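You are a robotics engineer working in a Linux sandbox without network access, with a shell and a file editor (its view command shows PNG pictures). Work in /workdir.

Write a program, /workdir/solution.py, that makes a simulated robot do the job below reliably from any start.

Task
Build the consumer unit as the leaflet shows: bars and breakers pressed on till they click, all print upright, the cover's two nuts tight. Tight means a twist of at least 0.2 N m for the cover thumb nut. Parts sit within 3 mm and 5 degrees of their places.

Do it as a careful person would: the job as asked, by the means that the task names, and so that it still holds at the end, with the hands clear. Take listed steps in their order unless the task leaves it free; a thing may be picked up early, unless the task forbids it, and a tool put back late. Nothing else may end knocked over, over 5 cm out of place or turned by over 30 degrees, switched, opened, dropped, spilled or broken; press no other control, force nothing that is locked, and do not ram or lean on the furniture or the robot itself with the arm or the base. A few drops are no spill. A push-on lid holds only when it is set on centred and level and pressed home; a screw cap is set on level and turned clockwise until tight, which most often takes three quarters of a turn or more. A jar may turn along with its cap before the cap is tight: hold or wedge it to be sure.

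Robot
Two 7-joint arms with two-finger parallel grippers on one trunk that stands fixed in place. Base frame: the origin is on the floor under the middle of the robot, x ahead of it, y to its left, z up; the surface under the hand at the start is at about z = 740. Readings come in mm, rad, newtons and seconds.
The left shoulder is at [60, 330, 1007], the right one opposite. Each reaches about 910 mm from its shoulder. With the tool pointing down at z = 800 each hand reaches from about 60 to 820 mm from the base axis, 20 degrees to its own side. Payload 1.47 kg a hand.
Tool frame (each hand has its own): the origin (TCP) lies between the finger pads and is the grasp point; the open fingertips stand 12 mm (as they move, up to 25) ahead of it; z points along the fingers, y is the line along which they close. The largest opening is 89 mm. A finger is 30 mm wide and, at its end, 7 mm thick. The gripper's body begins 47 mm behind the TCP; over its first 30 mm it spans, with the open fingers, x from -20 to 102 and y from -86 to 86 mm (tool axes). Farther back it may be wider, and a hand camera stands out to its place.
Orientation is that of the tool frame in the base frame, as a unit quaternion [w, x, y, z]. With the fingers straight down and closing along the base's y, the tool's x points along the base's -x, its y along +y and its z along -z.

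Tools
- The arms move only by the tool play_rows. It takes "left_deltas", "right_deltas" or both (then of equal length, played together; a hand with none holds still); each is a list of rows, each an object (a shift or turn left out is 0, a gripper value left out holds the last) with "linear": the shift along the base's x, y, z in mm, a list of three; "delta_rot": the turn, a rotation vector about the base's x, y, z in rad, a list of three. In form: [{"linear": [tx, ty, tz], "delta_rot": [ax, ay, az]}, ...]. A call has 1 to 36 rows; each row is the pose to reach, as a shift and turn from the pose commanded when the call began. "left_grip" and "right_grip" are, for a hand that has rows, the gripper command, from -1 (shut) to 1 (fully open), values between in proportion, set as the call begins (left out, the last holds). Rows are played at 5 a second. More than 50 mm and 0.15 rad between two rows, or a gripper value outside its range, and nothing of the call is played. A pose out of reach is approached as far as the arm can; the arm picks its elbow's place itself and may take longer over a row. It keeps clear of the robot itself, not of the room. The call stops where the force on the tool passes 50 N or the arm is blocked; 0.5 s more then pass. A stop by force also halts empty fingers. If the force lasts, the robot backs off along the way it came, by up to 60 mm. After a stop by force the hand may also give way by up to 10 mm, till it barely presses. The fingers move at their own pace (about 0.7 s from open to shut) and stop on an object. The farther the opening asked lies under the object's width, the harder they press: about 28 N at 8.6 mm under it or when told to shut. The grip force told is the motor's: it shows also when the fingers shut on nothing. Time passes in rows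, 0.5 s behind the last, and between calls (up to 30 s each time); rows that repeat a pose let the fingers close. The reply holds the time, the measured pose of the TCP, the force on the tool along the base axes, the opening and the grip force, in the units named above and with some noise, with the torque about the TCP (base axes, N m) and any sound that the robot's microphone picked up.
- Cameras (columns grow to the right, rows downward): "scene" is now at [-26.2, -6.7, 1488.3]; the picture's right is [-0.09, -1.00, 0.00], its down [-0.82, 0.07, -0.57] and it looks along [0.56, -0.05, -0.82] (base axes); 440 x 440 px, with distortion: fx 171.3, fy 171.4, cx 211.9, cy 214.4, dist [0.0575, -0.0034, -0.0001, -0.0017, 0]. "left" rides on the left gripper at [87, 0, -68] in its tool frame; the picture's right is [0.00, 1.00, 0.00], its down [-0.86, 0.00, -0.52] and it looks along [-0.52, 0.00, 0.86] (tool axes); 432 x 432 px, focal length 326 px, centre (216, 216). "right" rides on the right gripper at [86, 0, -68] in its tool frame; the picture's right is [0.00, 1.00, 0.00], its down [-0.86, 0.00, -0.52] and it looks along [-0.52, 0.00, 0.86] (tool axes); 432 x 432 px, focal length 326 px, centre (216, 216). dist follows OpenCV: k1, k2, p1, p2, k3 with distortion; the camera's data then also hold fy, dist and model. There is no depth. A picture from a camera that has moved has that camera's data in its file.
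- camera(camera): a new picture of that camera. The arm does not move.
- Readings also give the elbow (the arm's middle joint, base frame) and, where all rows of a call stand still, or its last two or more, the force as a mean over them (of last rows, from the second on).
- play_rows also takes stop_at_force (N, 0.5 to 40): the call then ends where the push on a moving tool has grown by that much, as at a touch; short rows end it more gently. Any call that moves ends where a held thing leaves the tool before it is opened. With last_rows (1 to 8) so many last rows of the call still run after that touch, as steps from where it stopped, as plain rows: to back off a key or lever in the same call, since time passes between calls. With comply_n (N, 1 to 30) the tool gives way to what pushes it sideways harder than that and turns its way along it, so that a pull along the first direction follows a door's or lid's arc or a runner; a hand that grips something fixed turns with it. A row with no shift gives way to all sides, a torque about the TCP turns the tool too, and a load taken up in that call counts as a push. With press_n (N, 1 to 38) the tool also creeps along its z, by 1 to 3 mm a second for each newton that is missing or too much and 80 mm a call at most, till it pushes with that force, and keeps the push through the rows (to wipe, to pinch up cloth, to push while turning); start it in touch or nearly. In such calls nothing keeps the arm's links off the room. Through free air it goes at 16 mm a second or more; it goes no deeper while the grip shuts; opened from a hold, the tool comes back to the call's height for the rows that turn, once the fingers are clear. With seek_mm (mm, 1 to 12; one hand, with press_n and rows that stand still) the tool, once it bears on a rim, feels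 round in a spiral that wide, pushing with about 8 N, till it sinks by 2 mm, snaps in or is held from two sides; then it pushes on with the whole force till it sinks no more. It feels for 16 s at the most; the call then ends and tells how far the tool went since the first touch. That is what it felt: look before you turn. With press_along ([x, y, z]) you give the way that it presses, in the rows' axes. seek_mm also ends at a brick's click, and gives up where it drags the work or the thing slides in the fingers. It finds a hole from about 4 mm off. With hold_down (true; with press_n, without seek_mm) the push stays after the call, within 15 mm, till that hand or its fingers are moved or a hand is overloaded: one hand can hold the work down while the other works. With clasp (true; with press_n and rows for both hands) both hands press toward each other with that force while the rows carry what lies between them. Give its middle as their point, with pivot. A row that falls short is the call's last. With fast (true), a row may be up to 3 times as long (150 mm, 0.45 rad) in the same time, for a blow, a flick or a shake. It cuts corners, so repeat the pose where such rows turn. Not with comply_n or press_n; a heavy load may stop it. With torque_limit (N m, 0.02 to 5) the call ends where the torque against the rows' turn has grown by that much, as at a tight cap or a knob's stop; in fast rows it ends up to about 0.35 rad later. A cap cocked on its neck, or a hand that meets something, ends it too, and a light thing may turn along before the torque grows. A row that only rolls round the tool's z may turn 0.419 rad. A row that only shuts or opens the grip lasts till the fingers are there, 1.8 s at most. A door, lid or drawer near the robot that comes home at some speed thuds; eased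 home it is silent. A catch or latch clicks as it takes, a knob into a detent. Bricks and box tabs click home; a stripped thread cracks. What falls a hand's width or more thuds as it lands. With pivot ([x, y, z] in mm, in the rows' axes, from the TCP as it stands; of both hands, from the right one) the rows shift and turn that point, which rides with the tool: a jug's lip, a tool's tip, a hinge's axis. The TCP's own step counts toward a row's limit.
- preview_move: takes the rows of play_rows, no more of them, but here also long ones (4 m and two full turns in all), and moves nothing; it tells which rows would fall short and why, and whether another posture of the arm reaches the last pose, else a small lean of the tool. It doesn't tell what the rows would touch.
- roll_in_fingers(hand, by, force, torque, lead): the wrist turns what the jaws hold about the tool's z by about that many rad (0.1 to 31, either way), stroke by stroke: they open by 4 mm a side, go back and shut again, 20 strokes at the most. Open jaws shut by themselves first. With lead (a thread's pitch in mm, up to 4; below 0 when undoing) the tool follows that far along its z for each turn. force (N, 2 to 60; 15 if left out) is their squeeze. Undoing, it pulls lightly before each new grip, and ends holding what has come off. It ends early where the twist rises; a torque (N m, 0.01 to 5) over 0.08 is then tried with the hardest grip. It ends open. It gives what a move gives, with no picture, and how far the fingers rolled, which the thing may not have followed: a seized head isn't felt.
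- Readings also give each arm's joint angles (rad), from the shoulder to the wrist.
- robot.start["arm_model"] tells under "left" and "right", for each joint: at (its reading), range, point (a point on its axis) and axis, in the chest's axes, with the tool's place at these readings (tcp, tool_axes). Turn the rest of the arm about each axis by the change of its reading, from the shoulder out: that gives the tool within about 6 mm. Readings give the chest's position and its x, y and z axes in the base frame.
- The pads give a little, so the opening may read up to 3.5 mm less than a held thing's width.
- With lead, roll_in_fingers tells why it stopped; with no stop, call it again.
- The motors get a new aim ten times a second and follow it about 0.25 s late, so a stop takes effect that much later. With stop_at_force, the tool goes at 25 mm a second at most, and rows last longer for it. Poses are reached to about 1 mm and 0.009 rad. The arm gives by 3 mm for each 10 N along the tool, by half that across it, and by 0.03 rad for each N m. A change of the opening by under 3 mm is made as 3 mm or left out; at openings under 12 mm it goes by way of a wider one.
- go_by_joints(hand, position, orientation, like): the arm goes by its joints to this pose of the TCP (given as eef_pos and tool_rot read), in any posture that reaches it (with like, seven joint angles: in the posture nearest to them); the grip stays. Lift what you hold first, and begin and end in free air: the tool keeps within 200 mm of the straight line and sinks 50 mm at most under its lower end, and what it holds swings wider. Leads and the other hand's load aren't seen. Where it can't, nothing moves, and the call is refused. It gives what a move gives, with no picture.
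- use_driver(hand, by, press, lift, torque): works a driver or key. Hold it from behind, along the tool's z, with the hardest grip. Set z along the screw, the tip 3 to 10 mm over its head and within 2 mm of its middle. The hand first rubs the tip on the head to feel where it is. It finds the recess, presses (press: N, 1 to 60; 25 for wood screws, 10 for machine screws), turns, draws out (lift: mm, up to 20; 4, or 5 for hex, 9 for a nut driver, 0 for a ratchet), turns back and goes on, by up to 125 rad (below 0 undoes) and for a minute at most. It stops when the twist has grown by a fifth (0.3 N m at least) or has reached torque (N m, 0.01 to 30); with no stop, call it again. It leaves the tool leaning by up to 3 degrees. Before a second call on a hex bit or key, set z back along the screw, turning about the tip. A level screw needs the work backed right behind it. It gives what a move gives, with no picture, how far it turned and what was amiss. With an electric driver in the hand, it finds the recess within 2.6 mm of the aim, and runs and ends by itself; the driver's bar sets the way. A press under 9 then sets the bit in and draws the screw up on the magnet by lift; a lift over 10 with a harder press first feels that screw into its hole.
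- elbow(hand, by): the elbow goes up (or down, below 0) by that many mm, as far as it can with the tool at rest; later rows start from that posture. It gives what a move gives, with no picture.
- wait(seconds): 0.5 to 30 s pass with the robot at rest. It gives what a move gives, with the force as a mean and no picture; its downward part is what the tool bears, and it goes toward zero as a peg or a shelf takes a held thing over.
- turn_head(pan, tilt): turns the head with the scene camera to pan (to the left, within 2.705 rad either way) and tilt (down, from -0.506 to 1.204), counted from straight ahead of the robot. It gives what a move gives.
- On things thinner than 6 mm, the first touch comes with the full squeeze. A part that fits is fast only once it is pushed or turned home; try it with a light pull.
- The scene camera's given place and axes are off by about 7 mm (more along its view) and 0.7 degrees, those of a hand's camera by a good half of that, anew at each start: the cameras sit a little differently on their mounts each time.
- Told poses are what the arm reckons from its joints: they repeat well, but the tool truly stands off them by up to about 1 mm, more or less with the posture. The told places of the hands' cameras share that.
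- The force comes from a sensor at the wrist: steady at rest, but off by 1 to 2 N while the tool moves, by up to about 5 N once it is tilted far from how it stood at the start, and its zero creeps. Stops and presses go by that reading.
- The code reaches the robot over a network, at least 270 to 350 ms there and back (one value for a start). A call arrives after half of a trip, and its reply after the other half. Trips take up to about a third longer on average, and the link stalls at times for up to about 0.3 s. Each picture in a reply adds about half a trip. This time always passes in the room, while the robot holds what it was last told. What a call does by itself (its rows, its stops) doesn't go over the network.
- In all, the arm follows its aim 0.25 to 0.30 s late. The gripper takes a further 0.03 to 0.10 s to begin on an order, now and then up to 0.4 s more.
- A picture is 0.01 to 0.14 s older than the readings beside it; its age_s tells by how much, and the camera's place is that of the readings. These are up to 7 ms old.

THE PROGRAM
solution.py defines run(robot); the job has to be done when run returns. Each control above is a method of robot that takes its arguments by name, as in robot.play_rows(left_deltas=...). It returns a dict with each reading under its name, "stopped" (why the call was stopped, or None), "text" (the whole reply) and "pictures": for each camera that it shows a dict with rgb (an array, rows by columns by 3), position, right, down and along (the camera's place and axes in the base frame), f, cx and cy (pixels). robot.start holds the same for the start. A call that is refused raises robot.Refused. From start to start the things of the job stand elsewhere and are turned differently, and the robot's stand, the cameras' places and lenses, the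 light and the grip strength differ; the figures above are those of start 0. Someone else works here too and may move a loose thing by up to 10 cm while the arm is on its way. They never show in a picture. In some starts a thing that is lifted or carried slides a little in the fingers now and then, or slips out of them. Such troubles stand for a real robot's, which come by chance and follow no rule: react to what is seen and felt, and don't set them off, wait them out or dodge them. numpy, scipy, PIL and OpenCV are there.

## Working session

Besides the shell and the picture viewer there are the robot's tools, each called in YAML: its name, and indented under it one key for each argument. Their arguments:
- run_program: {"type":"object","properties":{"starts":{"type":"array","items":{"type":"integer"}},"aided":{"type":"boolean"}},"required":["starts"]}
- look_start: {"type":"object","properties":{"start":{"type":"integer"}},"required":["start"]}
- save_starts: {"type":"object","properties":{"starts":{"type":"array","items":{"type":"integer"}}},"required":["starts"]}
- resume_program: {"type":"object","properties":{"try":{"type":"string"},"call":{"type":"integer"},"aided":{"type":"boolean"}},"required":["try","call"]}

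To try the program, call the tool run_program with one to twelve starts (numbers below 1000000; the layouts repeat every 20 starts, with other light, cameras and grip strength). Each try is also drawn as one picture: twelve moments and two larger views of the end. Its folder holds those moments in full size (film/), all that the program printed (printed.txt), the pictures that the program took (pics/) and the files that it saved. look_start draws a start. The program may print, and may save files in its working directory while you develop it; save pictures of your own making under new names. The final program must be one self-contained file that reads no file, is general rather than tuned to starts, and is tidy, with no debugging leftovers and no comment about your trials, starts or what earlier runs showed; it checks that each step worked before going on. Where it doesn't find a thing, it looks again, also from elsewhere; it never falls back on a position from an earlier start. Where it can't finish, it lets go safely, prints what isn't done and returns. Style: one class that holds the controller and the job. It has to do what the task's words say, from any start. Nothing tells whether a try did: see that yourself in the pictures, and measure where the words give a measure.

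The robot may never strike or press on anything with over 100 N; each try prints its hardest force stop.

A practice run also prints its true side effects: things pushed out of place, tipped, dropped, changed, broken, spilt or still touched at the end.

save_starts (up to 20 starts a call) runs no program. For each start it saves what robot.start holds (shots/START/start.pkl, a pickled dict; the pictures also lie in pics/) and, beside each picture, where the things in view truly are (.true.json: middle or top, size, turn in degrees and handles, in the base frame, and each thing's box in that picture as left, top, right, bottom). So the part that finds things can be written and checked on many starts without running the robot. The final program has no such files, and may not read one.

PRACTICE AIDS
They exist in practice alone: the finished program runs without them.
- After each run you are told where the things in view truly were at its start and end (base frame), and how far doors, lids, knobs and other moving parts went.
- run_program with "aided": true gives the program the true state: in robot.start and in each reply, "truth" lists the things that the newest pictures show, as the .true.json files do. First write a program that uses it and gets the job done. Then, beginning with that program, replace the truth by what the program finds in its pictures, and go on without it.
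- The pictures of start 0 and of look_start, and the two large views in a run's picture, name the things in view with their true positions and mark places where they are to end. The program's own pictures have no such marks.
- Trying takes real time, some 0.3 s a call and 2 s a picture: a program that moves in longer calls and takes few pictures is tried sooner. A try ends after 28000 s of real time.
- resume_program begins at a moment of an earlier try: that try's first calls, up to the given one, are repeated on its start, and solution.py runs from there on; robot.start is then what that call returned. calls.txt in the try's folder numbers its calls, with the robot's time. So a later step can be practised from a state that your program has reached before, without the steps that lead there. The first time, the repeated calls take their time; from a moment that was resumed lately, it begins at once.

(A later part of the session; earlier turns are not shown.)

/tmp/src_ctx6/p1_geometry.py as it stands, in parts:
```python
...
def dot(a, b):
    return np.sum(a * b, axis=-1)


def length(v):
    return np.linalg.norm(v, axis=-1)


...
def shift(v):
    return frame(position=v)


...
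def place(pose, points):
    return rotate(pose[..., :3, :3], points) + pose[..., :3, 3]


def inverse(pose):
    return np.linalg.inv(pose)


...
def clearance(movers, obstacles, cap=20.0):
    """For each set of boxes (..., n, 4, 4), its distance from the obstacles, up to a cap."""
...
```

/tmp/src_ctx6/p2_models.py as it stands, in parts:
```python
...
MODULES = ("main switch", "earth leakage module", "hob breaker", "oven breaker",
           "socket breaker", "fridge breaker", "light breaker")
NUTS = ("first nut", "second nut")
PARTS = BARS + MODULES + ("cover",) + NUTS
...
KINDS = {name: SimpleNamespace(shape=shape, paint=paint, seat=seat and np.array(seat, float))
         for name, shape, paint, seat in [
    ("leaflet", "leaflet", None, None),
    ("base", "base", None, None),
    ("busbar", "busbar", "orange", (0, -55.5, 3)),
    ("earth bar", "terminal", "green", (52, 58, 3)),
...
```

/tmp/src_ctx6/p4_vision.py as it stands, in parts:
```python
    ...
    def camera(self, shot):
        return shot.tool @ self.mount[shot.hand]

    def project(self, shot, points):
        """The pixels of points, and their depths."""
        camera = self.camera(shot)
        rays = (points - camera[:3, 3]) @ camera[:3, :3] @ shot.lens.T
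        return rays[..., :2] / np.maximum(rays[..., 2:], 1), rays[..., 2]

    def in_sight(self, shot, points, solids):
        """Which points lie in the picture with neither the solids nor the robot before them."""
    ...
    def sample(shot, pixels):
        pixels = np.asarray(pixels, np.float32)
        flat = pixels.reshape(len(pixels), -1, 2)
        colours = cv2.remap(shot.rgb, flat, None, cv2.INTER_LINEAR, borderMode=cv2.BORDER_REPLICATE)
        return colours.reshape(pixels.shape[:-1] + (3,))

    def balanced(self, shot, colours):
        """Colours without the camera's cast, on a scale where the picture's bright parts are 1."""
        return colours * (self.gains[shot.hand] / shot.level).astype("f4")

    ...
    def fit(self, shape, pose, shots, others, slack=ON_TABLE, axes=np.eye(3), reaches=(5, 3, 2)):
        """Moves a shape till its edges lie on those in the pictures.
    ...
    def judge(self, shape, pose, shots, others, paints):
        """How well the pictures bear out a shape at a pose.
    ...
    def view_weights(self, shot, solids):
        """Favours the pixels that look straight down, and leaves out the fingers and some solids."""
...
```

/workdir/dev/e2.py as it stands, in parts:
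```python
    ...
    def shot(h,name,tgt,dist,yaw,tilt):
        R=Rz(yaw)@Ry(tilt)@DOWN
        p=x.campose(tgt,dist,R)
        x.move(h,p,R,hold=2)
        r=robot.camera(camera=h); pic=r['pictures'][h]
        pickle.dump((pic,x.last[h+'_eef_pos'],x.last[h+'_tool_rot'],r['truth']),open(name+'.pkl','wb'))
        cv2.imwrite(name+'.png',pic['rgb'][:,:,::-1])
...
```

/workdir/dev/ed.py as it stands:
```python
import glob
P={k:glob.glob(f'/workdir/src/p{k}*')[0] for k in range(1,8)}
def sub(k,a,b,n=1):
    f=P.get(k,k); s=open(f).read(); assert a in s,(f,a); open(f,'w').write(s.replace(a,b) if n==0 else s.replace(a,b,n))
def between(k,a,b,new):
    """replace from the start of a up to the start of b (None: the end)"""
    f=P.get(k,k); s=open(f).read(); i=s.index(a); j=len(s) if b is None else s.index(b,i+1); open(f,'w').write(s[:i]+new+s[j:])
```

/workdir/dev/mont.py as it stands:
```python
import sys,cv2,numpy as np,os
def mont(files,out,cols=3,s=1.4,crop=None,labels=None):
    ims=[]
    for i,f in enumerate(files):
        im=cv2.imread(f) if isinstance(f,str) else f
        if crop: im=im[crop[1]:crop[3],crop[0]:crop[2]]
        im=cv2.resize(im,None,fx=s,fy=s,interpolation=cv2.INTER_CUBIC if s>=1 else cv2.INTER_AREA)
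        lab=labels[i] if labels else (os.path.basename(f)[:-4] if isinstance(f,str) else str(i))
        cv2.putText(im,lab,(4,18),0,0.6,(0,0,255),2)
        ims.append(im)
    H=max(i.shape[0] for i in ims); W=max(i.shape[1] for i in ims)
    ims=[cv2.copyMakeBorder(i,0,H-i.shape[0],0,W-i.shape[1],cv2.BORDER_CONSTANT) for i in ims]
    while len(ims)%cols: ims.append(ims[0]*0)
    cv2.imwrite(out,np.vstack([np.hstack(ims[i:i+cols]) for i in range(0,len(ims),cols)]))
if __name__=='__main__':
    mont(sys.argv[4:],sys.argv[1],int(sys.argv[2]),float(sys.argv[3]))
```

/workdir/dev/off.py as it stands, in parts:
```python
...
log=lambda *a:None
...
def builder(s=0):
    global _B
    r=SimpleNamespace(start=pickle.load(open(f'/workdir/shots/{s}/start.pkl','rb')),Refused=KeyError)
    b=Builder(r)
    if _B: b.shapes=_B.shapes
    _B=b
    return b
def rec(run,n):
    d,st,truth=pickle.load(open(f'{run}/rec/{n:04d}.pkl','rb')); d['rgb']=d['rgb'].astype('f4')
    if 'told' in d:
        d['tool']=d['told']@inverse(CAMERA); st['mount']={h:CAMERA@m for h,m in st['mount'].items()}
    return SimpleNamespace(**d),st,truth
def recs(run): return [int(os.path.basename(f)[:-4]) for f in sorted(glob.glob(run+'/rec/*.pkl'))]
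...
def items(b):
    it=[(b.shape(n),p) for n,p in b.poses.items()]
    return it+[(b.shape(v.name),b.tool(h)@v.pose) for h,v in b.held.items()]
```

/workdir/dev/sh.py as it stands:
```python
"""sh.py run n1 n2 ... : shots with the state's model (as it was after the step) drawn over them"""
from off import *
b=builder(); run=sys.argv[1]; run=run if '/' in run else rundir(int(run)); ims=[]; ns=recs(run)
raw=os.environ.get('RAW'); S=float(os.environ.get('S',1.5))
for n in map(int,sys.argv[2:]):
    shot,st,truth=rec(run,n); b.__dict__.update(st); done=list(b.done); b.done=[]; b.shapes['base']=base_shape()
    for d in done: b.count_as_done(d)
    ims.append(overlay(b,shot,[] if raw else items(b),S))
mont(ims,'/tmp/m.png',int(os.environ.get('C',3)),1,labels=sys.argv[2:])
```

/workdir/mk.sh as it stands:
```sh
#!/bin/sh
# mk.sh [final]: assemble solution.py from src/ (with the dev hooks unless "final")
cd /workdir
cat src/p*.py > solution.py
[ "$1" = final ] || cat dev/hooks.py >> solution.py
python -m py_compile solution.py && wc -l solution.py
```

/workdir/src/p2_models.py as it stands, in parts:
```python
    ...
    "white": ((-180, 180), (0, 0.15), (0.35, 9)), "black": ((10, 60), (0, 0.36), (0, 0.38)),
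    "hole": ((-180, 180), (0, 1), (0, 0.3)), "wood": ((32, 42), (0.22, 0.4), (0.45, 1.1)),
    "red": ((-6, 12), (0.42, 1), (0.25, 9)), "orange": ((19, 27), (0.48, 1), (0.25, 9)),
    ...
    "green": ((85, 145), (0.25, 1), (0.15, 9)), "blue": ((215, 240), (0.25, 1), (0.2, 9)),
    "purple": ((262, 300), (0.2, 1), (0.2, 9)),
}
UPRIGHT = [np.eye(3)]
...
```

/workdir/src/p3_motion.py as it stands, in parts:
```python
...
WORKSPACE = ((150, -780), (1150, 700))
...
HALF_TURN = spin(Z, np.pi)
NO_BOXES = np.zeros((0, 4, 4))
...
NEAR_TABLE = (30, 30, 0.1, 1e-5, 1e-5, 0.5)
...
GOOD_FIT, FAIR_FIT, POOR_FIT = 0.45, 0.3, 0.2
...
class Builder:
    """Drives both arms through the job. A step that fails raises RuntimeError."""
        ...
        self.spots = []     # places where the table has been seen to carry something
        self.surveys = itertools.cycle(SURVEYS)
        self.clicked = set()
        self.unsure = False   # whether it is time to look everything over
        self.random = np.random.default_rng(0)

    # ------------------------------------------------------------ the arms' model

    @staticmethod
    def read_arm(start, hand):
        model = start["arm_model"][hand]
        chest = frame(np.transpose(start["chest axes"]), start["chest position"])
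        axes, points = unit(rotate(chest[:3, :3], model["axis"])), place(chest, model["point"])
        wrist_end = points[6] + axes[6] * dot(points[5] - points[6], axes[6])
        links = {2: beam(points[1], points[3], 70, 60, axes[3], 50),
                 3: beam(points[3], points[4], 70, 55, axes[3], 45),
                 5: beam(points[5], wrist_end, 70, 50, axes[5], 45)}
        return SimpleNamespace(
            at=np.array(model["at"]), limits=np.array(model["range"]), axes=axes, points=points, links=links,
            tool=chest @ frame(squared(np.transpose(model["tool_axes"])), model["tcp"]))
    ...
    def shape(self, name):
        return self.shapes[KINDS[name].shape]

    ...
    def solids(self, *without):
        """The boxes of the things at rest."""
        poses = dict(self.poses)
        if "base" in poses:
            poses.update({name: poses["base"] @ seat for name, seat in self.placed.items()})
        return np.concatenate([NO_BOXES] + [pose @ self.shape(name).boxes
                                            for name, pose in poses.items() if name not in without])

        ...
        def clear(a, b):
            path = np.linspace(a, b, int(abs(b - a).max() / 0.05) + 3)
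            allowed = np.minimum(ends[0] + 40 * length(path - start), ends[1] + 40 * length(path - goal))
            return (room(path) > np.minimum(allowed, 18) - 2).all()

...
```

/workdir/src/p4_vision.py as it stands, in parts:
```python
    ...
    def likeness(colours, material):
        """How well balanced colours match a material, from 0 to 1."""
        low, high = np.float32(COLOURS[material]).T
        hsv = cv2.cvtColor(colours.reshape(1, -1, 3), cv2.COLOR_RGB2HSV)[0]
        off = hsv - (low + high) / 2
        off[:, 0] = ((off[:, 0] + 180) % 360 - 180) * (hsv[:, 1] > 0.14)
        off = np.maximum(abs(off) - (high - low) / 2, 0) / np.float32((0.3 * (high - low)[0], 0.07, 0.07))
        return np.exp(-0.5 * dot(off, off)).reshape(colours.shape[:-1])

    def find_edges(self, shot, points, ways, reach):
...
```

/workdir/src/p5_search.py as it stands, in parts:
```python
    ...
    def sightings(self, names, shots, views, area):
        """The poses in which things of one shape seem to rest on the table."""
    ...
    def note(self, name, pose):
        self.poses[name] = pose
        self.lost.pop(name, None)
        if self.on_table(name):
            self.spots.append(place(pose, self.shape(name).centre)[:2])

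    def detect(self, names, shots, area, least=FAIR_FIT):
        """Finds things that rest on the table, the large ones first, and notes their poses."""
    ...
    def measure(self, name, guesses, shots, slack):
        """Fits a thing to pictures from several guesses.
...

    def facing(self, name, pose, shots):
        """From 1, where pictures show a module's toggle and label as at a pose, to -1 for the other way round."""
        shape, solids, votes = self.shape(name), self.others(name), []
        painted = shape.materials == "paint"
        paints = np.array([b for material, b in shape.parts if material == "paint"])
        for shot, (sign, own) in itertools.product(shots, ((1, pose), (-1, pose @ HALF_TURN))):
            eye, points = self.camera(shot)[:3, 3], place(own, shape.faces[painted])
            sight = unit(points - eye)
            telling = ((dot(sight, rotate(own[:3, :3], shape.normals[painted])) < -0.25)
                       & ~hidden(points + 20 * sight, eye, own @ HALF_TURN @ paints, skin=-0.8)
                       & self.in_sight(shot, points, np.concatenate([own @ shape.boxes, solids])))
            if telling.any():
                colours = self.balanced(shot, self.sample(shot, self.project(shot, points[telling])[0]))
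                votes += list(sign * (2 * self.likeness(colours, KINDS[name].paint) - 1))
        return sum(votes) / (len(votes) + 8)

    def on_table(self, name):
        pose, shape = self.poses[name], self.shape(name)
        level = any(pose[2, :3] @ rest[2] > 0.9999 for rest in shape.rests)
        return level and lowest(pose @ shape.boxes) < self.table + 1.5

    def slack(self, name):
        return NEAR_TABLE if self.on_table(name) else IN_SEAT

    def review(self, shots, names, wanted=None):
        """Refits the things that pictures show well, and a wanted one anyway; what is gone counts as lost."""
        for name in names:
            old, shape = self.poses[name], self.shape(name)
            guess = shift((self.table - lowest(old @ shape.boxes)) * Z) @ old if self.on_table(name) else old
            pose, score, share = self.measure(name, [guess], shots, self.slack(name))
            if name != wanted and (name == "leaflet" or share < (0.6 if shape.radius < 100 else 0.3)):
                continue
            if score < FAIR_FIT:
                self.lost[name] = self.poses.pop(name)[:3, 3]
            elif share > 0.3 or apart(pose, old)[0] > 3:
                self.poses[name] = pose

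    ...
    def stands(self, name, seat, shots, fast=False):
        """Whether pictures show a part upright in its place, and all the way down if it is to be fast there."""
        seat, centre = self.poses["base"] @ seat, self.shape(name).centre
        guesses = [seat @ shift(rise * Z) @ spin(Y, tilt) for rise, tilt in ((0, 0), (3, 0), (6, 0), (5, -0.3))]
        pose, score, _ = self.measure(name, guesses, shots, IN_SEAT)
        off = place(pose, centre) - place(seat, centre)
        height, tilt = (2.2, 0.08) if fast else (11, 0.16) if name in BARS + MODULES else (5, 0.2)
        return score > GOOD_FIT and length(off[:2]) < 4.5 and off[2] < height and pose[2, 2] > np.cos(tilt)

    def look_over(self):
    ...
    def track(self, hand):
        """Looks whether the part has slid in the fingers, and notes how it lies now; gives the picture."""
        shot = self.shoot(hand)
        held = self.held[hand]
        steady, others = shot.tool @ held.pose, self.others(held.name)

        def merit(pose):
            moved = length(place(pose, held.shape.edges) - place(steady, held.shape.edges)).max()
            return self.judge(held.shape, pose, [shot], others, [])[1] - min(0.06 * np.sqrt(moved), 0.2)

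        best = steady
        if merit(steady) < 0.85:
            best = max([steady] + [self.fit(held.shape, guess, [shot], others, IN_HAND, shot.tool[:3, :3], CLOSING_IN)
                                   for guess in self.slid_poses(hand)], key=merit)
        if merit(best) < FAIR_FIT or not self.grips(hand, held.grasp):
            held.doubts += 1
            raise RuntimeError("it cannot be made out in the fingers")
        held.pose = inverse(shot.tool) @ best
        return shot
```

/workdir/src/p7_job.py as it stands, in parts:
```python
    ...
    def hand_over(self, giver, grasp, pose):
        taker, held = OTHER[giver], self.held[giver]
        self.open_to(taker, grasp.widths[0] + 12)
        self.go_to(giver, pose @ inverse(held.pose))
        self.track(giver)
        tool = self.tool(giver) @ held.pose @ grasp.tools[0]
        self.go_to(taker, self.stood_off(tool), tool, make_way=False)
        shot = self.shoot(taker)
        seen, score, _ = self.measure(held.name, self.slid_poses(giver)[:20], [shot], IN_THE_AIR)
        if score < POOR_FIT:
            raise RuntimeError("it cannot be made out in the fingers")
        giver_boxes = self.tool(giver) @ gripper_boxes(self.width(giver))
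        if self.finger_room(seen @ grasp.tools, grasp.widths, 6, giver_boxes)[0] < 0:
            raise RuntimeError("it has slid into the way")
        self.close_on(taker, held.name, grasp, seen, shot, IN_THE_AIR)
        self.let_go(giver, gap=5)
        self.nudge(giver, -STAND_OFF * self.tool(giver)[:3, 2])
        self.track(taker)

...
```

```bash
cd /workdir; python - <<'E'
import sys; sys.path.insert(0,'dev')
from ed import *
sub(5,'''    def facing(self, name, pose, shots):
        """From 1, where pictures show a module's toggle and label as at a pose, to -1 for the other way round."""
        shape, solids''','''    def faces_away(self, name, pose, shots):
        """Whether pictures show a module's toggle and label the other way round than at a pose."""
        if name not in MODULES:
            return False
        shape, solids''')
sub(5,'''        return sum(votes) / (len(votes) + 8)
''','''        return sum(votes) < -0.25 * (len(votes) + 8)
''')
sub(5,'''                self.poses[name] = pose

    def recheck''','''                self.poses[name] = pose @ HALF_TURN if self.faces_away(name, pose, shots) else pose

    def recheck''')
sub(5,'''        return score > GOOD_FIT and length(off[:2]) < 4.5 and off[2] < height and pose[2, 2] > np.cos(tilt)
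''','''        return (score > GOOD_FIT and length(off[:2]) < 4.5 and off[2] < height and pose[2, 2] > np.cos(tilt)
                and not self.faces_away(name, pose, shots))
''')
sub(5,'''        held.pose = inverse(shot.tool) @ best
        return shot
''','''        held.pose = inverse(shot.tool) @ best
        self.check_facing(held, best, shot)
        return shot

    def check_facing(self, held, pose, shot):
        """Raises if a held module proves to be the other way round, and notes that it is."""
        if self.faces_away(held.name, pose, [shot]):
            held.pose = held.pose @ HALF_TURN
            held.grasp.tools, held.grasp.contacts = HALF_TURN @ held.grasp.tools, held.grasp.contacts * (-1, -1, 1)
            held.shape = SimpleNamespace(**{**vars(held.shape), "edges": held.shape.edges * (-1, -1, 1),
                                            "edge_ways": held.shape.edge_ways * (-1, -1, 1)})
            raise RuntimeError("it is the other way round")
''')
sub(7,'''        giver_boxes = ''','''        self.check_facing(held, seen, shot)
        giver_boxes = ''')
E
./mk.sh
for s in 83 88 89 94 98 99; do echo "#### $s"; grep -B5 -E "TROUBLE advance (the fingers did not|it does not stand|a pose is out)" runs/025_start$s/log.txt | cut -c1-200; done
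```

```text
2002 solution.py
#### 83
  #905 t1695 r play 2x [-0.3 -1.2 -7.3] [-0.001 -0.003 -0.183]  -> [613.3, -405.8, 840.5] F [0.1, 0.2, -0.5] T [-0.02, -0.02, 0.02] w 42.900  
  #906 t1699 r play 14x [  0.6   0.1 -68.2] [ 0.    -0.    -0.004] stop_at_force=7 -> [614.3, -405.6, 772.9] F [0.0, 0.0, -0.2] T [0.0, -0.02, 0.03] w 42.900  
  #907 t1700 r play 1x [0. 0. 0.] [0. 0. 0.] right_grip=-1.0 -> [614.2, -405.6, 772.9] F [-0.08, 0.12, -0.18] T [-0.01, -0.03, 0.03] w 0.000  
  #908 t1702 r play 1x [0. 0. 0.] [0. 0. 0.] right_grip=-0.03 -> [614.2, -405.6, 772.9] F [-0.06, 0.14, -0.15] T [-0.02, -0.01, 0.02] w 42.900  
  #909 t1704 r play 3x [-0. -0. 76.] [0. 0. 0.]  -> [614.3, -405.8, 849.2] F [-0.1, 0.3, -0.6] T [-0.03, -0.03, 0.01] w 42.900  
TROUBLE advance the fingers did not get hold of it
#### 88
  #107 t205 l play 1x [-2.2  1.2 -8.2] [ 0.001 -0.    -0.009]  -> [369.2, -5.9, 828.1] F [0.0, -0.8, 0.1] T [0.09, -0.02, -0.01] w 88.700  
  #108 t208 l play 14x [-11.9  14.2 -65.6] [-0.    -0.    -0.001] stop_at_force=7 -> [357.1, 8.2, 762.6] F [0.3, -0.9, 0.1] T [0.09, 0.02, 0.01] w 88.700  
  #109 t210 l play 1x [0. 0. 0.] [0. 0. 0.] left_grip=-1.0 -> [358.1, 6.6, 767.8] F [-0.18, -0.05, 8.09] T [0.03, -0.05, 0.0] w 0.000  
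  #110 t213 l play 1x [0. 0. 0.] [0. 0. 0.] left_grip=1.0 -> [357.7, 7.0, 767.7] F [0.23, -0.6, 0.21] T [0.08, 0.01, 0.0] w 88.400  
  #111 t214 l play 3x [ 13.4 -14.4  73.4] [0. 0. 0.]  -> [370.5, -5.6, 836.3] F [0.2, -0.3, 0.2] T [0.04, 0.02, 0.02] w 88.400  
TROUBLE advance the fingers did not get hold of it
#### 89
  #67 t128 r play 1x [-1.8  2.1 -8.4] [0.002 0.002 0.003]  -> [569.7, 77.0, 838.6] F [0.0, -0.1, 0.4] T [0.01, 0.0, 0.0] w 43.200  
  #68 t132 r play 14x [  1.5  -0.6 -66.9] [0.002 0.002 0.001] stop_at_force=7 -> [571.1, 76.6, 772.6] F [0.0, 0.1, 0.1] T [-0.03, 0.01, 0.01] w 43.200  
  #69 t133 r play 1x [0. 0. 0.] [0. 0. 0.] right_grip=-1.0 -> [572.0, 77.1, 774.7] F [-0.28, -0.2, 2.43] T [-0.05, -0.01, 0.01] w 20.000  
  #70 t135 r play 1x [0. 0. 0.] [0. 0. 0.] right_grip=-0.03 -> [571.8, 77.1, 774.7] F [0.05, 0.11, 0.38] T [-0.02, 0.01, 0.0] w 42.800  
  #71 t137 r play 3x [-0.  0. 76.] [0. 0. 0.]  -> [571.0, 76.0, 848.2] F [0.0, -0.1, -0.1] T [0.01, 0.01, 0.0] w 42.800  
TROUBLE advance the fingers did not get hold of it
#### 94
  #176 t324 l play 1x [ 0.1 -1.6 -7.3] [ 0.    -0.     0.003]  -> [357.7, -195.4, 831.0] F [-0.1, -0.1, 0.2] T [0.0, -0.02, 0.01] w 88.800  
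  #177 t328 l play 14x [  0.5  -0.2 -68.2] [ 0.    -0.     0.003] stop_at_force=7 -> [358.3, -196.2, 763.1] F [-0.3, 0.0, 0.0] T [0.0, -0.04, 0.01] w 88.800  
  #178 t330 l play 1x [0. 0. 0.] [0. 0. 0.] left_grip=-1.0 -> [358.6, -196.8, 765.1] F [0.12, -0.06, 2.3] T [0.04, -0.04, 0.01] w 0.000  
  #179 t331 l play 1x [0. 0. 0.] [0. 0. 0.] left_grip=1.0 -> [358.1, -195.8, 762.9] F [-0.39, 0.01, 1.33] T [0.0, -0.04, 0.01] w 88.800  
  #180 t333 l play 3x [-0. -0. 76.] [0. 0. 0.]  -> [358.5, -195.3, 839.2] F [-0.7, 0.1, -0.2] T [-0.02, -0.12, -0.01] w 88.800  
TROUBLE advance the fingers did not get hold of it
#### 98
 -- hand_over left
  #270 t501 r play 1x [0. 0. 0.] [0. 0. 0.] right_grip=0.28 -> [570.1, 24.7, 856.3] F [0.06, 0.05, -0.26] T [-0.01, 0.01, -0.01] w 56.800  
  #271 t506 l go_b  -> [394.2, 187.0, 901.7] F [0.5, 0.0, -1.9] T [0.04, 0.05, -0.01] w 80.100 [0.429, -0.218, -0.178, 2.475, 0.311, 0.977, -2.002] 
  #273 shot left
    track main switch edges 0.726 SLID [ 0.23 -0.    0.47 -0.01 -6.48 -0.  ]
TROUBLE advance a pose is out of reach
--
  #850 t1567 r play 3x [ 0.  0. 45.] [0. 0. 0.]  -> [553.6, -27.7, 869.7] F [-0.4, 0.5, 0.0] T [-0.07, -0.06, -0.02] w 16.700  stops so far: 1, the hardest at 50 N
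== fasten @850 cover []
  #852 shot right
    measure base 1 score 0.648 share 0.263 moved [ 0.08 -0.08  0.01  0.    0.    0.64]
    measure cover 4 score 0.427 share 0.453 moved [-0.33 -0.14  1.6  -0.66  0.2  -0.11]
TROUBLE advance it does not stand in its place
#### 99
    measure second nut 1 score 0.324 share 1.000 moved [  2.41  -2.57  -0.     0.     0.   -10.15]
  #1003 t1891 l play 2x [ 5.9  5.1 -7.1] [-0.004 -0.    -0.179]  -> [839.2, 485.8, 832.6] F [0.3, -1.6, -1.3] T [0.22, -0.09, 0.08] w 42.300  stops so far: 1, the hardest at 50 N
  #1004 t1894 l play 14x [ 34.4  -2.2 -58.8] [ 0.002 -0.002  0.   ] stop_at_force=7 -> [863.2, 485.3, 801.7] F [0.1, -1.2, -0.8] T [0.17, -0.06, 0.06] w 42.300  stops so far: 1, the hardest at 50 N | 
  #1005 t1896 l play 1x [0. 0. 0.] [0. 0. 0.] left_grip=-0.05 -> [863.2, 485.2, 801.8] F [0.43, -1.07, -1.1] T [0.19, -0.07, 0.07] w 42.300  stops so far: 1, the hardest at 50 N
  #1006 t1897 l play 3x [-37.9   2.1  65.8] [0. 0. 0.]  -> [825.1, 486.9, 868.1] F [0.5, -1.7, -1.0] T [0.23, -0.06, 0.09] w 42.300  stops so far: 1, the hardest at 50 N
TROUBLE advance the fingers did not get hold of it
```

```bash
cd /workdir; f(){ awk -v a=$2 -v b=$3 '{if(match($0,/#[0-9]+|@[0-9]+/)){n=substr($0,RSTART+1,RLENGTH-1)+0}} n>=a&&n<=b' runs/025_start$1/log.txt | grep -v -E "^  #[0-9]+ t" | cut -c1-230; }; echo 99; f 99 960 1075; echo 83; f 83 898 925; echo 88; f 88 101 125; echo 94; f 94 170 195
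```

```text
99
  #963 shot right
  #966 shot right
  #969 shot right
  #972 shot right
    measure base 1 score 0.764 share 0.967 moved [ 0.13  0.76  0.07 -0.   -0.   -0.03]
detect cpu 0.297 [950, 953, 956, 959, 963, 966, 969, 972] missing ['second nut'] {}
 -- survey
  #976 shot left
  #979 shot left
  #982 shot left
  #985 shot left
  #989 shot right
  #992 shot right
  #995 shot right
  #998 shot right
    measure base 1 score 0.763 share 0.970 moved [ 0.36 -0.04 -0.02 -0.   -0.    0.09]
detect cpu 0.328 [976, 979, 982, 985, 989, 992, 995, 998] missing [] {'second nut': [875.0, 486.0, 740.0]}
== pick @998 second nut []
    plan left w 26.400 lean 30.000 tip [ 8.66 -0.   12.  ] cpu 2.853
  #1002 shot left
    measure second nut 1 score 0.324 share 1.000 moved [  2.41  -2.57  -0.     0.     0.   -10.15]
TROUBLE advance the fingers did not get hold of it
== search @1006 []
 -- look_for second nut
  #1010 shot left
  #1013 shot left
  #1017 shot left
    measure base 1 score 0.000 share 0.000 moved [ 0.  0.  0. -0. -0.  0.]
detect cpu 0.112 [1010, 1013, 1017] missing ['second nut'] {}
    measure second nut 4 score 0.000 share 0.000 moved [-0.  0.  0. -0. -0.  0.]
    measure second nut 4 score 0.000 share 0.000 moved [ 0.  0.  0.  0.  0. -0.]
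    tumbled 168 [np.float64(0.35), np.float64(0.27), np.float64(0.27), np.float64(0.26), np.float64(0.26), np.float64(0.25), np.float64(0.25), np.float64(0.25)] [886.44 453.14 762.18 -49.22 123.43 -37.43]
 -- survey
  #1022 shot left
  #1025 shot left
  #1028 shot left
  #1031 shot left
  #1035 shot right
  #1038 shot right
  #1041 shot right
  #1044 shot right
    measure base 1 score 0.786 share 0.936 moved [-0.7  -0.12  0.04 -0.   -0.   -0.02]
detect cpu 0.313 [1022, 1025, 1028, 1031, 1035, 1038, 1041, 1044] missing ['second nut'] {}
 -- survey
  #1048 shot left
  #1051 shot left
  #1054 shot left
  #1057 shot left
  #1061 shot right
  #1064 shot right
  #1067 shot right
  #1070 shot right
    measure base 1 score 0.752 share 0.916 moved [ 0.87  0.32  0.12 -0.   -0.    0.02]
detect cpu 0.316 [1048, 1051, 1054, 1057, 1061, 1064, 1067, 1070] missing [] {'second nut': [291.0, -325.0, 740.0]}
== pick @1070 second nut []
    plan left w 26.400 lean 0.000 tip [0. 0. 7.] cpu 5.096
83
  #900 shot right
TROUBLE advance it has to be taken in another way
== pick @900 second nut []
    plan right w 26.400 lean 0.000 tip [0. 0. 7.] cpu 2.808
  #904 shot right
TROUBLE advance the fingers did not get hold of it
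== search @909 []
 -- look_for second nut
  #913 shot right
  #916 shot right
  #920 shot right
    measure base 1 score 0.717 share 0.185 moved [-0.48  0.16  0.   -0.    0.   -1.2 ]
detect cpu 0.074 [913, 916, 920] missing [] {'second nut': [565.0, -451.0, 740.0]}
== pick @920 second nut []
    plan right w 26.400 lean 15.000 tip [-3.7   8.92 13.34] cpu 2.986
  #924 shot right
TROUBLE advance it has to be taken in another way
== look_over @924 []
 -- survey
88
  #101 shot right
    measure base 1 score 0.824 share 0.523 moved [-0.09 -0.09  0.06  0.    0.   -0.04]
    measure busbar 4 score 0.899 share 0.989 moved [-0.45  0.   -0.33 -0.19  0.27  0.23]
DONE busbar t 191.200
== pick @101 earth bar []
    plan left w 80.000 lean 15.000 tip [ 0.   0.  14.5] cpu 1.336
  #106 shot left
    measure base 1 score 0.000 share 0.000 moved [ 0.  0.  0. -0.  0.  0.]
TROUBLE advance the fingers did not get hold of it
== search @112 []
 -- look_for earth bar
  #116 shot left
  #119 shot left
  #122 shot left
    measure base 1 score 0.836 share 0.501 moved [-0.07 -1.07  0.21 -0.    0.   -0.12]
    measure first nut 1 score 0.907 share 0.230 moved [ 0.38 -4.06  0.    0.   -0.   16.16]
    measure second nut 1 score 0.910 share 0.246 moved [ 0.66 -3.22  0.   -0.   -0.   -1.51]
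detect cpu 0.227 [116, 119, 122] missing [] {'earth bar': [428.0, 6.0, 747.0]}
== pick @122 earth bar []
    plan right w 80.000 lean 0.000 tip [0.  0.  1.5] cpu 1.707
94
  #175 shot left
    measure base 1 score 0.792 share 0.155 moved [ 1.34  1.8   0.01  0.    0.   -0.42]
TROUBLE advance the fingers did not get hold of it
== search @180 []
 -- look_for neutral bar
  #186 shot right
  #189 shot right
  #192 shot right
    measure base 1 score 0.852 share 0.686 moved [ 0.33 -0.05  0.06  0.    0.   -0.06]
detect cpu 0.197 [186, 189, 192] missing [] {'neutral bar': [396.0, -151.0, 747.0]}
== pick @192 neutral bar []
    plan left w 27.000 lean 0.000 tip [-9.29 -2.5  13.5 ] cpu 0.844
```

```bash
cd /workdir/dev; grep detect ../runs/025_start99/log.txt | head -2 | cut -c1-600; RAW=1 S=1.0 C=3 python sh.py ../runs/025_start99 963 972 989 998 1002 1061
```

```text
detect cpu 1.388 [4, 8, 11, 14, 18, 21, 24, 27] missing [] {'base': [534.0, -11.0, 740.0], 'leaflet': [815.0, 37.0, 740.0]}
detect cpu 5.729 [4, 8, 11, 14, 18, 21, 24, 27] missing ['second nut'] {'leaflet': [813.0, 33.0, 740.0], 'busbar': [368.0, -4.0, 740.0], 'earth bar': [300.0, 59.0, 747.0], 'neutral bar': [313.0, -129.0, 747.0], 'main switch': [336.0, 138.0, 757.0], 'earth leakage module': [512.0, 217.0, 757.0], 'hob breaker': [668.0, 331.0, 748.0], 'oven breaker': [398.0, 308.0, 748.0], 'socket breaker': [414.0, 420.0, 748.0], 'fridge breaker': [442.0, 188.0, 748.0], 'light breaker': [320.0, 377.0, 748.0], 'cover': [455.0, -331.0, 740.0], 'first nut': [611.0, -210.0, 740.0]}
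```

View /tmp/m.png

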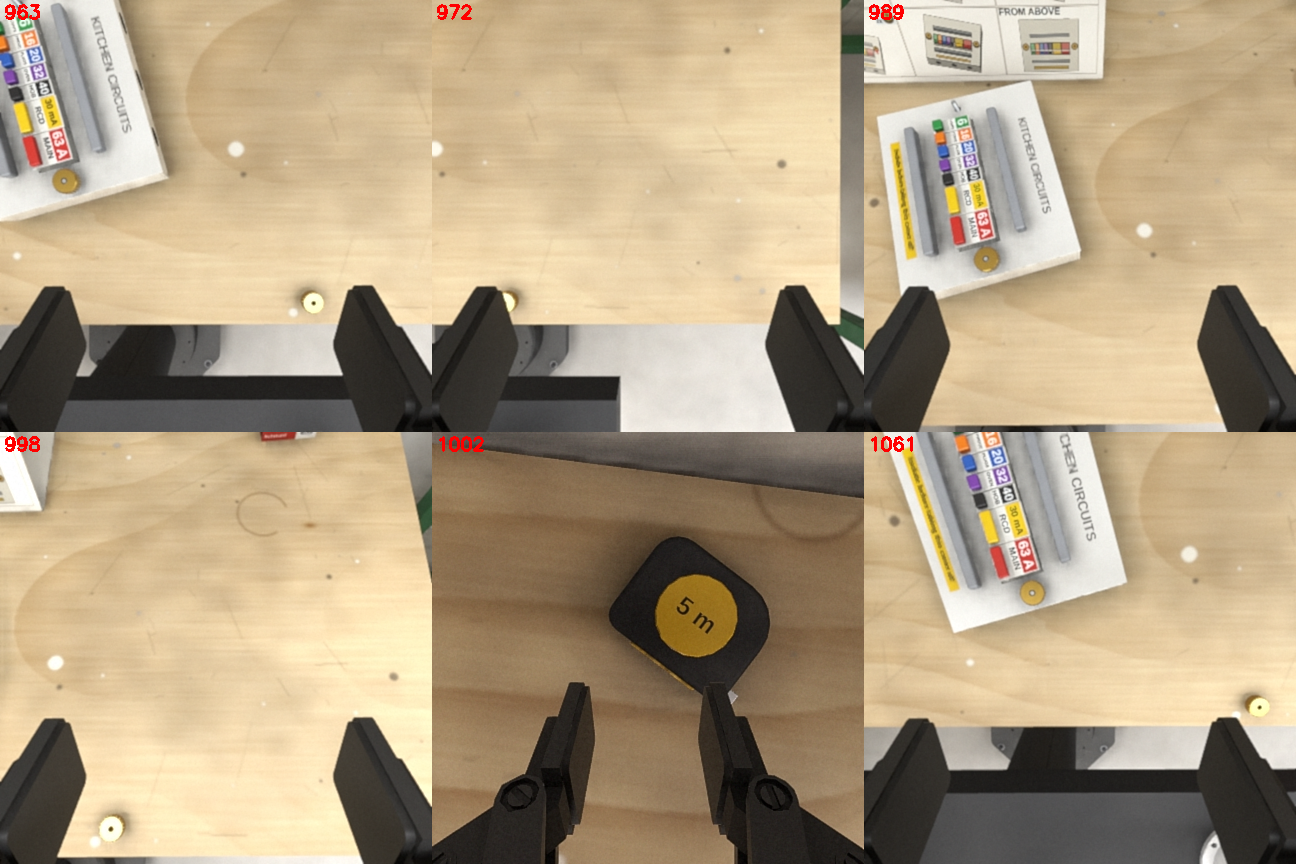

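```bash
cd /workdir/dev; cat > nutcol.py <<'E'
from off import *
import collections
b=builder(); sh=b.shapes['nut']; rows=[]
runs=sorted(glob.glob('/workdir/runs/021_*')+glob.glob('/workdir/runs/025_*'))
for run in runs:
    ns=recs(run); late=[n for n in ns if n>58]
    if not late: continue
    _,st,_=rec(run,late[0]); S=[]
    for n in ns:
        shot,st2,truth=rec(run,n)
        b.__dict__.update(st if n<58 else st2)
        for t in truth or []:
            if 'nut' in t['name'] and t['centre'][2]<750:
                pose=shift((t['centre'][0],t['centre'][1],b.table))
                P=place(pose,sh.faces[(sh.materials=='brass')&(sh.normals[:,2]>0.9)])
                if not b.in_sight(shot,P,NO_BOXES).all(): continue
                pose=b.fit(sh,pose,[shot],NO_BOXES,NEAR_TABLE,reaches=(3,2,2))
                P=place(pose,sh.faces[(sh.materials=='brass')&(sh.normals[:,2]>0.9)])
                c=b.balanced(shot,b.sample(shot,b.project(shot,P)[0]))
                s,e,m=b.judge(sh,pose,[shot],NO_BOXES,[None])
                hsv=cv2.cvtColor(np.median(c,0).reshape(1,1,3),cv2.COLOR_RGB2HSV)[0,0]
                rows.append((run[-2:],n,length(b.camera(shot)[:3,3]-pose[:3,3]),e,m[None],*hsv))
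pickle.dump(rows,open('/tmp/nutcol.pkl','wb'))
A=np.array([r[2:] for r in rows]); print(len(A)); print(np.percentile(A,[1,5,25,50,75,95,99],axis=0))
bad=[r for r in rows if r[4]<0.45 and r[3]>0.45]; print(len(bad))
for r in bad[::max(1,len(bad)//25)]: print(r[0],r[1],np.array(r[2:]))
E
time python nutcol.py
```

```text
861
[[127.27   0.01   0.01  25.94   0.02   0.46]
 [190.82   0.37   0.08  37.69   0.23   0.49]
 [345.66   0.68   0.89  39.09   0.57   0.56]
 [432.27   0.76   0.99  39.98   0.63   0.62]
 [491.08   0.81   1.    40.92   0.65   0.75]
 [636.28   0.87   1.    59.96   0.68   1.15]
 [732.13   0.91   1.   148.65   0.71   1.3 ]]
50
60 23 [466.97   0.55   0.09  40.6    0.64   0.62]
64 132 [556.31   0.8    0.1   41.2    0.48   1.  ]
64 141 [510.9    0.78   0.1   40.95   0.44   0.95]
64 827 [608.68   0.72   0.08  41.77   0.49   0.89]
64 832 [535.42   0.72   0.09  41.8    0.5    0.95]
66 53 [554.56   0.52   0.09  39.96   0.64   0.55]
71 188 [588.1    0.57   0.03  27.9    0.09   0.87]
71 577 [626.2    0.5    0.01  38.02   0.05   0.89]
73 50 [472.76   0.46   0.1   39.97   0.64   0.53]
79 83 [445.95   0.76   0.32  66.42   0.24   1.18]
79 728 [469.69   0.83   0.38  65.89   0.26   1.17]
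82 20 [439.35   0.57   0.36  42.03   0.59   0.74]
85 49 [433.54   0.79   0.16  41.83   0.51   1.  ]
85 253 [636.28   0.64   0.08  40.72   0.49   0.91]
87 32 [481.45   0.47   0.09  38.67   0.63   0.52]
89 102 [629.14   0.6    0.19  40.75   0.38   0.9 ]
89 312 [572.12   0.86   0.1   41.35   0.45   1.01]
89 440 [570.01   0.87   0.1   41.33   0.43   0.97]
96 555 [752.55   0.56   0.02  91.3    0.02   0.52]
99 18 [450.89   0.8    0.08  61.22   0.15   1.06]
99 100 [426.78   0.72   0.14  60.91   0.2    1.05]
99 789 [499.73   0.81   0.39  60.28   0.25   1.05]
99 795 [472.23   0.8    0.42  60.54   0.32   1.03]
99 998 [444.79   0.8    0.08  63.18   0.06   0.99]
99 1044 [490.16   0.73   0.37  61.19   0.15   1.03]
real	0m13.376s
user	0m7.604s
sys	0m3.106s
```

```bash
cd /workdir; python - <<'E'
import sys; sys.path.insert(0,'dev')
from ed import *
sub(2,'''    "purple": ((262, 300), (0.2, 1), (0.2, 9)),
''','''    "purple": ((262, 300), (0.2, 1), (0.2, 9)), "glint": ((50, 70), (0.14, 0.6), (0.95, 9)),
''')
sub(4,'''    @staticmethod
    def likeness(colours, material):
        """How well balanced colours match a material, from 0 to 1."""
''','''    def likeness(self, colours, material):
        """How well balanced colours match a material, from 0 to 1; brass may also glint."""
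''')
sub(4,'''        return np.exp(-0.5 * dot(off, off)).reshape(colours.shape[:-1])
''','''        match = np.exp(-0.5 * dot(off, off)).reshape(colours.shape[:-1])
        return np.maximum(match, self.likeness(colours, "glint")) if material == "brass" else match
''')
E
cd dev; python nutcol.py | tail -24; cat > picks.py <<'E'
"""scores of the wanted part in the stand-off picture; nut detection in all surveys"""
from off import *
import re, collections
b=builder(); T=collections.defaultdict(list)
for run in sorted(glob.glob('/workdir/runs/021_*')+glob.glob('/workdir/runs/025_*')):
    cur=None
    for l in open(run+'/log.txt'):
        if l.startswith('=='): cur=l.split(None,3)[3].split('[')[0].strip() if l.startswith('== pick') else None
        m=re.match(r'  #(\d+) shot',l)
        if m and cur:
            shot,st,truth=rec(run,int(m[1])); b.__dict__.update(st)
            if cur in b.poses:
                p,s,share=b.measure(cur,[b.poses[cur]],[shot],b.slack(cur)); T[KINDS[cur].shape].append((s,run[-2:],int(m[1])))
            cur=None
for k,v in sorted(T.items()):
    v.sort(); print(k,len(v),'median %.2f'%v[len(v)//2][0],' '.join('%.2f/%s@%d'%x for x in v[:8]))
E
python picks.py
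```

```text
64 832 [535.42   0.72   0.09  41.8    0.5    0.95]
64 836 [534.9    0.73   0.09  41.46   0.51   0.86]
66 53 [554.56   0.52   0.09  39.96   0.64   0.55]
66 69 [526.55   0.49   0.09  40.51   0.61   0.61]
71 188 [588.1    0.57   0.09  27.9    0.09   0.87]
71 356 [594.68   0.52   0.04  39.38   0.07   0.91]
71 577 [626.2    0.5    0.07  38.02   0.05   0.89]
73 24 [430.42   0.59   0.24  39.94   0.59   0.67]
73 50 [472.76   0.46   0.1   39.97   0.64   0.53]
82 20 [439.35   0.57   0.36  42.03   0.59   0.74]
85 49 [433.54   0.79   0.16  41.83   0.51   1.  ]
85 59 [430.91   0.83   0.24  41.71   0.51   0.93]
85 253 [636.28   0.64   0.09  40.72   0.49   0.91]
85 262 [564.02   0.72   0.14  39.68   0.55   0.68]
87 32 [481.45   0.47   0.09  38.67   0.63   0.52]
87 322 [684.18   0.48   0.04  38.86   0.03   0.56]
89 102 [629.14   0.6    0.34  40.75   0.38   0.9 ]
89 107 [554.11   0.47   0.18  37.17   0.27   0.99]
89 312 [572.12   0.86   0.1   41.35   0.45   1.01]
89 362 [561.55   0.56   0.04  42.08   0.1    0.79]
89 440 [570.01   0.87   0.1   41.33   0.43   0.97]
96 402 [749.25   0.49   0.03 214.17   0.02   0.55]
96 555 [752.55   0.56   0.06  91.3    0.02   0.52]
96 672 [750.79   0.55   0.05  22.51   0.02   0.53]
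busbar 26 median 0.84 0.36/70@61 0.77/87@66 0.78/83@60 0.79/85@63 0.80/79@113 0.80/63@60 0.82/97@60 0.82/61@63
cover 20 median 0.70 0.59/97@765 0.61/71@858 0.63/63@824 0.65/83@771 0.66/82@753 0.66/72@879 0.66/64@874 0.68/96@761
double 64 median 0.70 0.42/60@321 0.54/83@327 0.54/83@260 0.59/66@359 0.59/82@244 0.62/79@350 0.62/89@288 0.63/97@258
nut 56 median 0.73 0.32/99@1002 0.53/97@943 0.54/66@904 0.56/82@878 0.58/99@845 0.61/82@782 0.61/87@761 0.61/61@1146
single 121 median 0.74 0.22/96@522 0.56/83@529 0.59/97@606 0.61/82@641 0.61/77@849 0.62/72@812 0.62/66@491 0.62/72@606
terminal 48 median 0.75 0.55/75@249 0.64/63@201 0.66/60@254 0.66/60@185 0.68/94@226 0.68/70@172 0.69/82@132 0.70/85@112
```

```bash
cd /workdir; python - <<'E'
import sys; sys.path.insert(0,'dev')
from ed import *
sub(5,'''            if score < FAIR_FIT:
                self.lost[name] = self.poses.pop(name)[:3, 3]
''','''            if score < (GOOD_FIT if name == wanted and name in PARTS and self.on_table(name) else FAIR_FIT):
                self.lost[name] = self.poses.pop(name)[:3, 3]
''')
E
cd dev; cat > nutdet.py <<'E'
"""nut sightings in all recorded surveys: scores of true and false ones"""
from off import *
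import re
b=builder(); TR=[];FA=[]
for run in sorted(glob.glob('/workdir/runs/021_*')+glob.glob('/workdir/runs/025_*')):
    sets=[eval(m[1]) for l in open(run+'/log.txt') if (m:=re.match(r'detect cpu \S+ (\[[\d, ]+\]) ',l))]
    sets=[s for i,s in enumerate(sets) if len(s)>5 and s not in sets[:i]]; ns=recs(run)
    for s in sets:
        later=[n for n in ns if n>max(s[-1],58)]
        if not later: continue
        _,st,_=rec(run,later[0]); b.__dict__.update(st); R=[rec(run,n) for n in s]; shots=[r[0] for r in R]
        truth={tuple(np.round(t['centre'][:2],-1)):t['centre'] for r in R for t in r[2] if 'nut' in t['name'] and t['centre'][2]<750}
        b.poses={k:v for k,v in b.poses.items() if k in('base','cover','leaflet')}
        area=np.array(WORKSPACE,float); w=[b.view_weights(x,b.solids()) for x in shots]
        found=b.sightings(list(NUTS),shots,functools.cache(functools.partial(b.overhead,shots,w,area)),area)
        for c in truth.values(): TR.append((max([0]+[f.scores['first nut'] for f in found if length(f.pose[:2,3]-c[:2])<8]),run[-2:],s[0]))
        FA+=[(f.scores['first nut'],run[-2:],s[0],f.pose[:2,3].round()) for f in found if all(length(f.pose[:2,3]-c[:2])>8 for c in truth.values()) and clearance(f.boxes,b.solids())>-2.5]
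TR.sort(); FA.sort(key=lambda x:-x[0]); print(len(TR),' '.join('%.2f/%s@%d'%x for x in TR[:14])); print(' '.join('%.2f/%s@%d%s'%x for x in FA[:12]))
E
python nutdet.py
```

```text
88 0.00/71@58 0.20/66@5 0.26/73@31 0.29/73@31 0.30/66@31 0.34/66@5 0.35/64@56 0.35/73@4 0.37/66@31 0.41/89@4 0.42/64@30 0.43/87@4 0.44/99@976 0.45/64@4
0.42/85@4[768. 662.] 0.39/71@58[521. 583.] 0.34/77@1009[524. 608.] 0.33/61@324[523. 612.] 0.32/75@5[626.  47.] 0.32/77@1154[523. 608.] 0.32/60@59[522. 610.] 0.31/96@4[743. 526.] 0.28/77@1082[729. 636.] 0.28/77@1082[779. 632.] 0.28/71@58[ 366. -304.] 0.26/96@4[692. 531.]
```

```bash
cd /workdir; python - <<'E'
import sys; sys.path.insert(0,'dev')
from ed import *
sub(2,'''"hole": ((-180, 180), (0, 1), (0, 0.3))''','''"hole": ((-180, 180), (0, 1), (0, 0.37))''')
E
cd dev; (python nutdet.py > /tmp/nutdet.txt &); cat > survscore.py <<'E'
"""scores of the first survey's sightings"""
from off import *
import re, collections
b=builder(); T=collections.defaultdict(list)
S={}
old=Builder.sighting
def sighting(self,names,*a):
    r=old(self,names,*a); S[id(r.pose)]=r; return r
Builder.sighting=sighting
for run in sorted(glob.glob('/workdir/runs/021_*')+glob.glob('/workdir/runs/025_*')):
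    sets=[eval(m[1]) for l in open(run+'/log.txt') if (m:=re.match(r'detect cpu \S+ (\[[\d, ]+\]) .*busbar',l))]
    if not sets: continue
    s=sets[0]; later=[n for n in recs(run) if n>max(s[-1],58)]
    _,st,_=rec(run,later[0]); b.__dict__.update(st); shots=[rec(run,n)[0] for n in s]
    b.poses={'base':b.poses['base']}; b.held={}; b.placed={}; b.lost={n:None for n in KINDS if n!='base'}; S.clear()
    b.detect(list(b.lost),shots,WORKSPACE,POOR_FIT)
    for n in KINDS:
        if n!='base': T[KINDS[n].shape].append((S[id(b.poses[n])].scores[n] if n in b.poses else 0,run[-2:]))
for k,v in sorted(T.items()):
    v.sort(); print(k,len(v),'median %.2f'%v[len(v)//2][0],' '.join('%.2f/%s'%x for x in v[:10]))
E
python survscore.py; cat /tmp/nutdet.txt
```

```text
busbar 23 median 0.79 0.49/70 0.53/87 0.59/64 0.65/60 0.69/66 0.69/97 0.70/85 0.72/82 0.72/89 0.73/71
cover 23 median 0.84 0.36/66 0.49/64 0.60/83 0.63/89 0.64/82 0.66/87 0.75/97 0.80/93 0.81/61 0.82/63
double 46 median 0.73 0.32/64 0.38/85 0.39/87 0.40/66 0.50/60 0.51/64 0.56/89 0.59/89 0.63/85 0.67/60
leaflet 23 median 0.69 0.44/82 0.46/87 0.47/66 0.48/60 0.54/64 0.58/89 0.61/75 0.67/61 0.67/85 0.67/72
nut 46 median 0.75 0.30/66 0.35/64 0.38/66 0.41/89 0.47/87 0.55/82 0.60/87 0.65/97 0.67/60 0.67/83
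single 115 median 0.73 0.00/64 0.00/71 0.23/60 0.23/87 0.29/85 0.33/85 0.34/85 0.35/66 0.36/60 0.37/96
terminal 46 median 0.72 0.41/87 0.42/60 0.57/82 0.59/64 0.61/71 0.62/64 0.63/96 0.63/60 0.65/97 0.66/63
88 0.00/71@58 0.30/66@31 0.30/66@5 0.30/73@31 0.34/73@31 0.34/66@5 0.35/64@56 0.36/73@4 0.38/66@31 0.41/89@4 0.43/73@4 0.43/64@30 0.47/87@4 0.51/64@4
0.42/85@4[768. 662.] 0.39/71@58[521. 583.] 0.39/77@1009[524. 608.] 0.37/61@324[523. 612.] 0.36/77@1154[523. 608.] 0.33/99@1048[727. 660.] 0.32/75@5[626.  47.] 0.32/60@59[522. 610.] 0.31/96@4[743. 526.] 0.31/71@4[711. 561.] 0.30/77@1082[729. 636.] 0.30/98@4[325. 111.]
```

```bash
cd /workdir/dev; cat > lookscore.py <<'E'
"""scores in look_for"""
from off import *
import re, collections
b=builder(); T=collections.defaultdict(list); S={}
old=Builder.sighting
def sighting(self,names,*a):
    r=old(self,names,*a); S[id(r.pose)]=r; return r
Builder.sighting=sighting
for run in sorted(glob.glob('/workdir/runs/021_*')+glob.glob('/workdir/runs/025_*')):
    cur=None
    for l in open(run+'/log.txt'):
        if l.startswith(' -- '): cur=l[13:].strip() if 'look_for' in l else None
        m=re.match(r'detect cpu \S+ (\[[\d, ]+\]) missing (\[.*?\])',l)
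        if m and cur and cur in l:
            s=eval(m[1]); R=[rec(run,n) for n in s]; shots=[r[0] for r in R]; b.__dict__.update(R[-1][1]); S.clear()
            c=b.lost.get(cur)
            if c is None: cur=None; continue
            b.detect([cur],shots,(c[:2]-250,c[:2]+250),0.15)
            T[KINDS[cur].shape].append((S[id(b.poses[cur])].scores[cur] if cur in b.poses else 0,run[-2:],s[0])); cur=None
for k,v in sorted(T.items()):
    v.sort(); print(k,len(v),' '.join('%.2f/%s@%d'%x for x in v))
E
python lookscore.py
```

```text
base 1 0.28/63@706
busbar 3 0.74/83@69 0.78/89@76 0.78/63@68
cover 1 0.00/98@856
double 20 0.00/60@435 0.00/61@266 0.00/61@312 0.00/61@419 0.00/61@459 0.00/61@502 0.00/61@650 0.00/63@387 0.00/64@479 0.00/70@356 0.00/71@287 0.00/71@393 0.00/71@437 0.00/72@375 0.00/72@418 0.00/72@482 0.00/77@425 0.00/79@532 0.00/98@366 0.83/77@301
nut 3 0.31/99@1010 0.62/83@913 0.84/88@794
single 15 0.21/77@973 0.56/60@717 0.67/96@528 0.69/77@910 0.71/79@876 0.72/99@697 0.72/79@738 0.73/79@807 0.73/66@620 0.73/77@837 0.75/79@948 0.79/94@573 0.80/94@737 0.84/71@774 0.91/77@567
terminal 5 0.00/77@237 0.70/75@173 0.75/94@214 0.81/88@116 0.82/94@186
```

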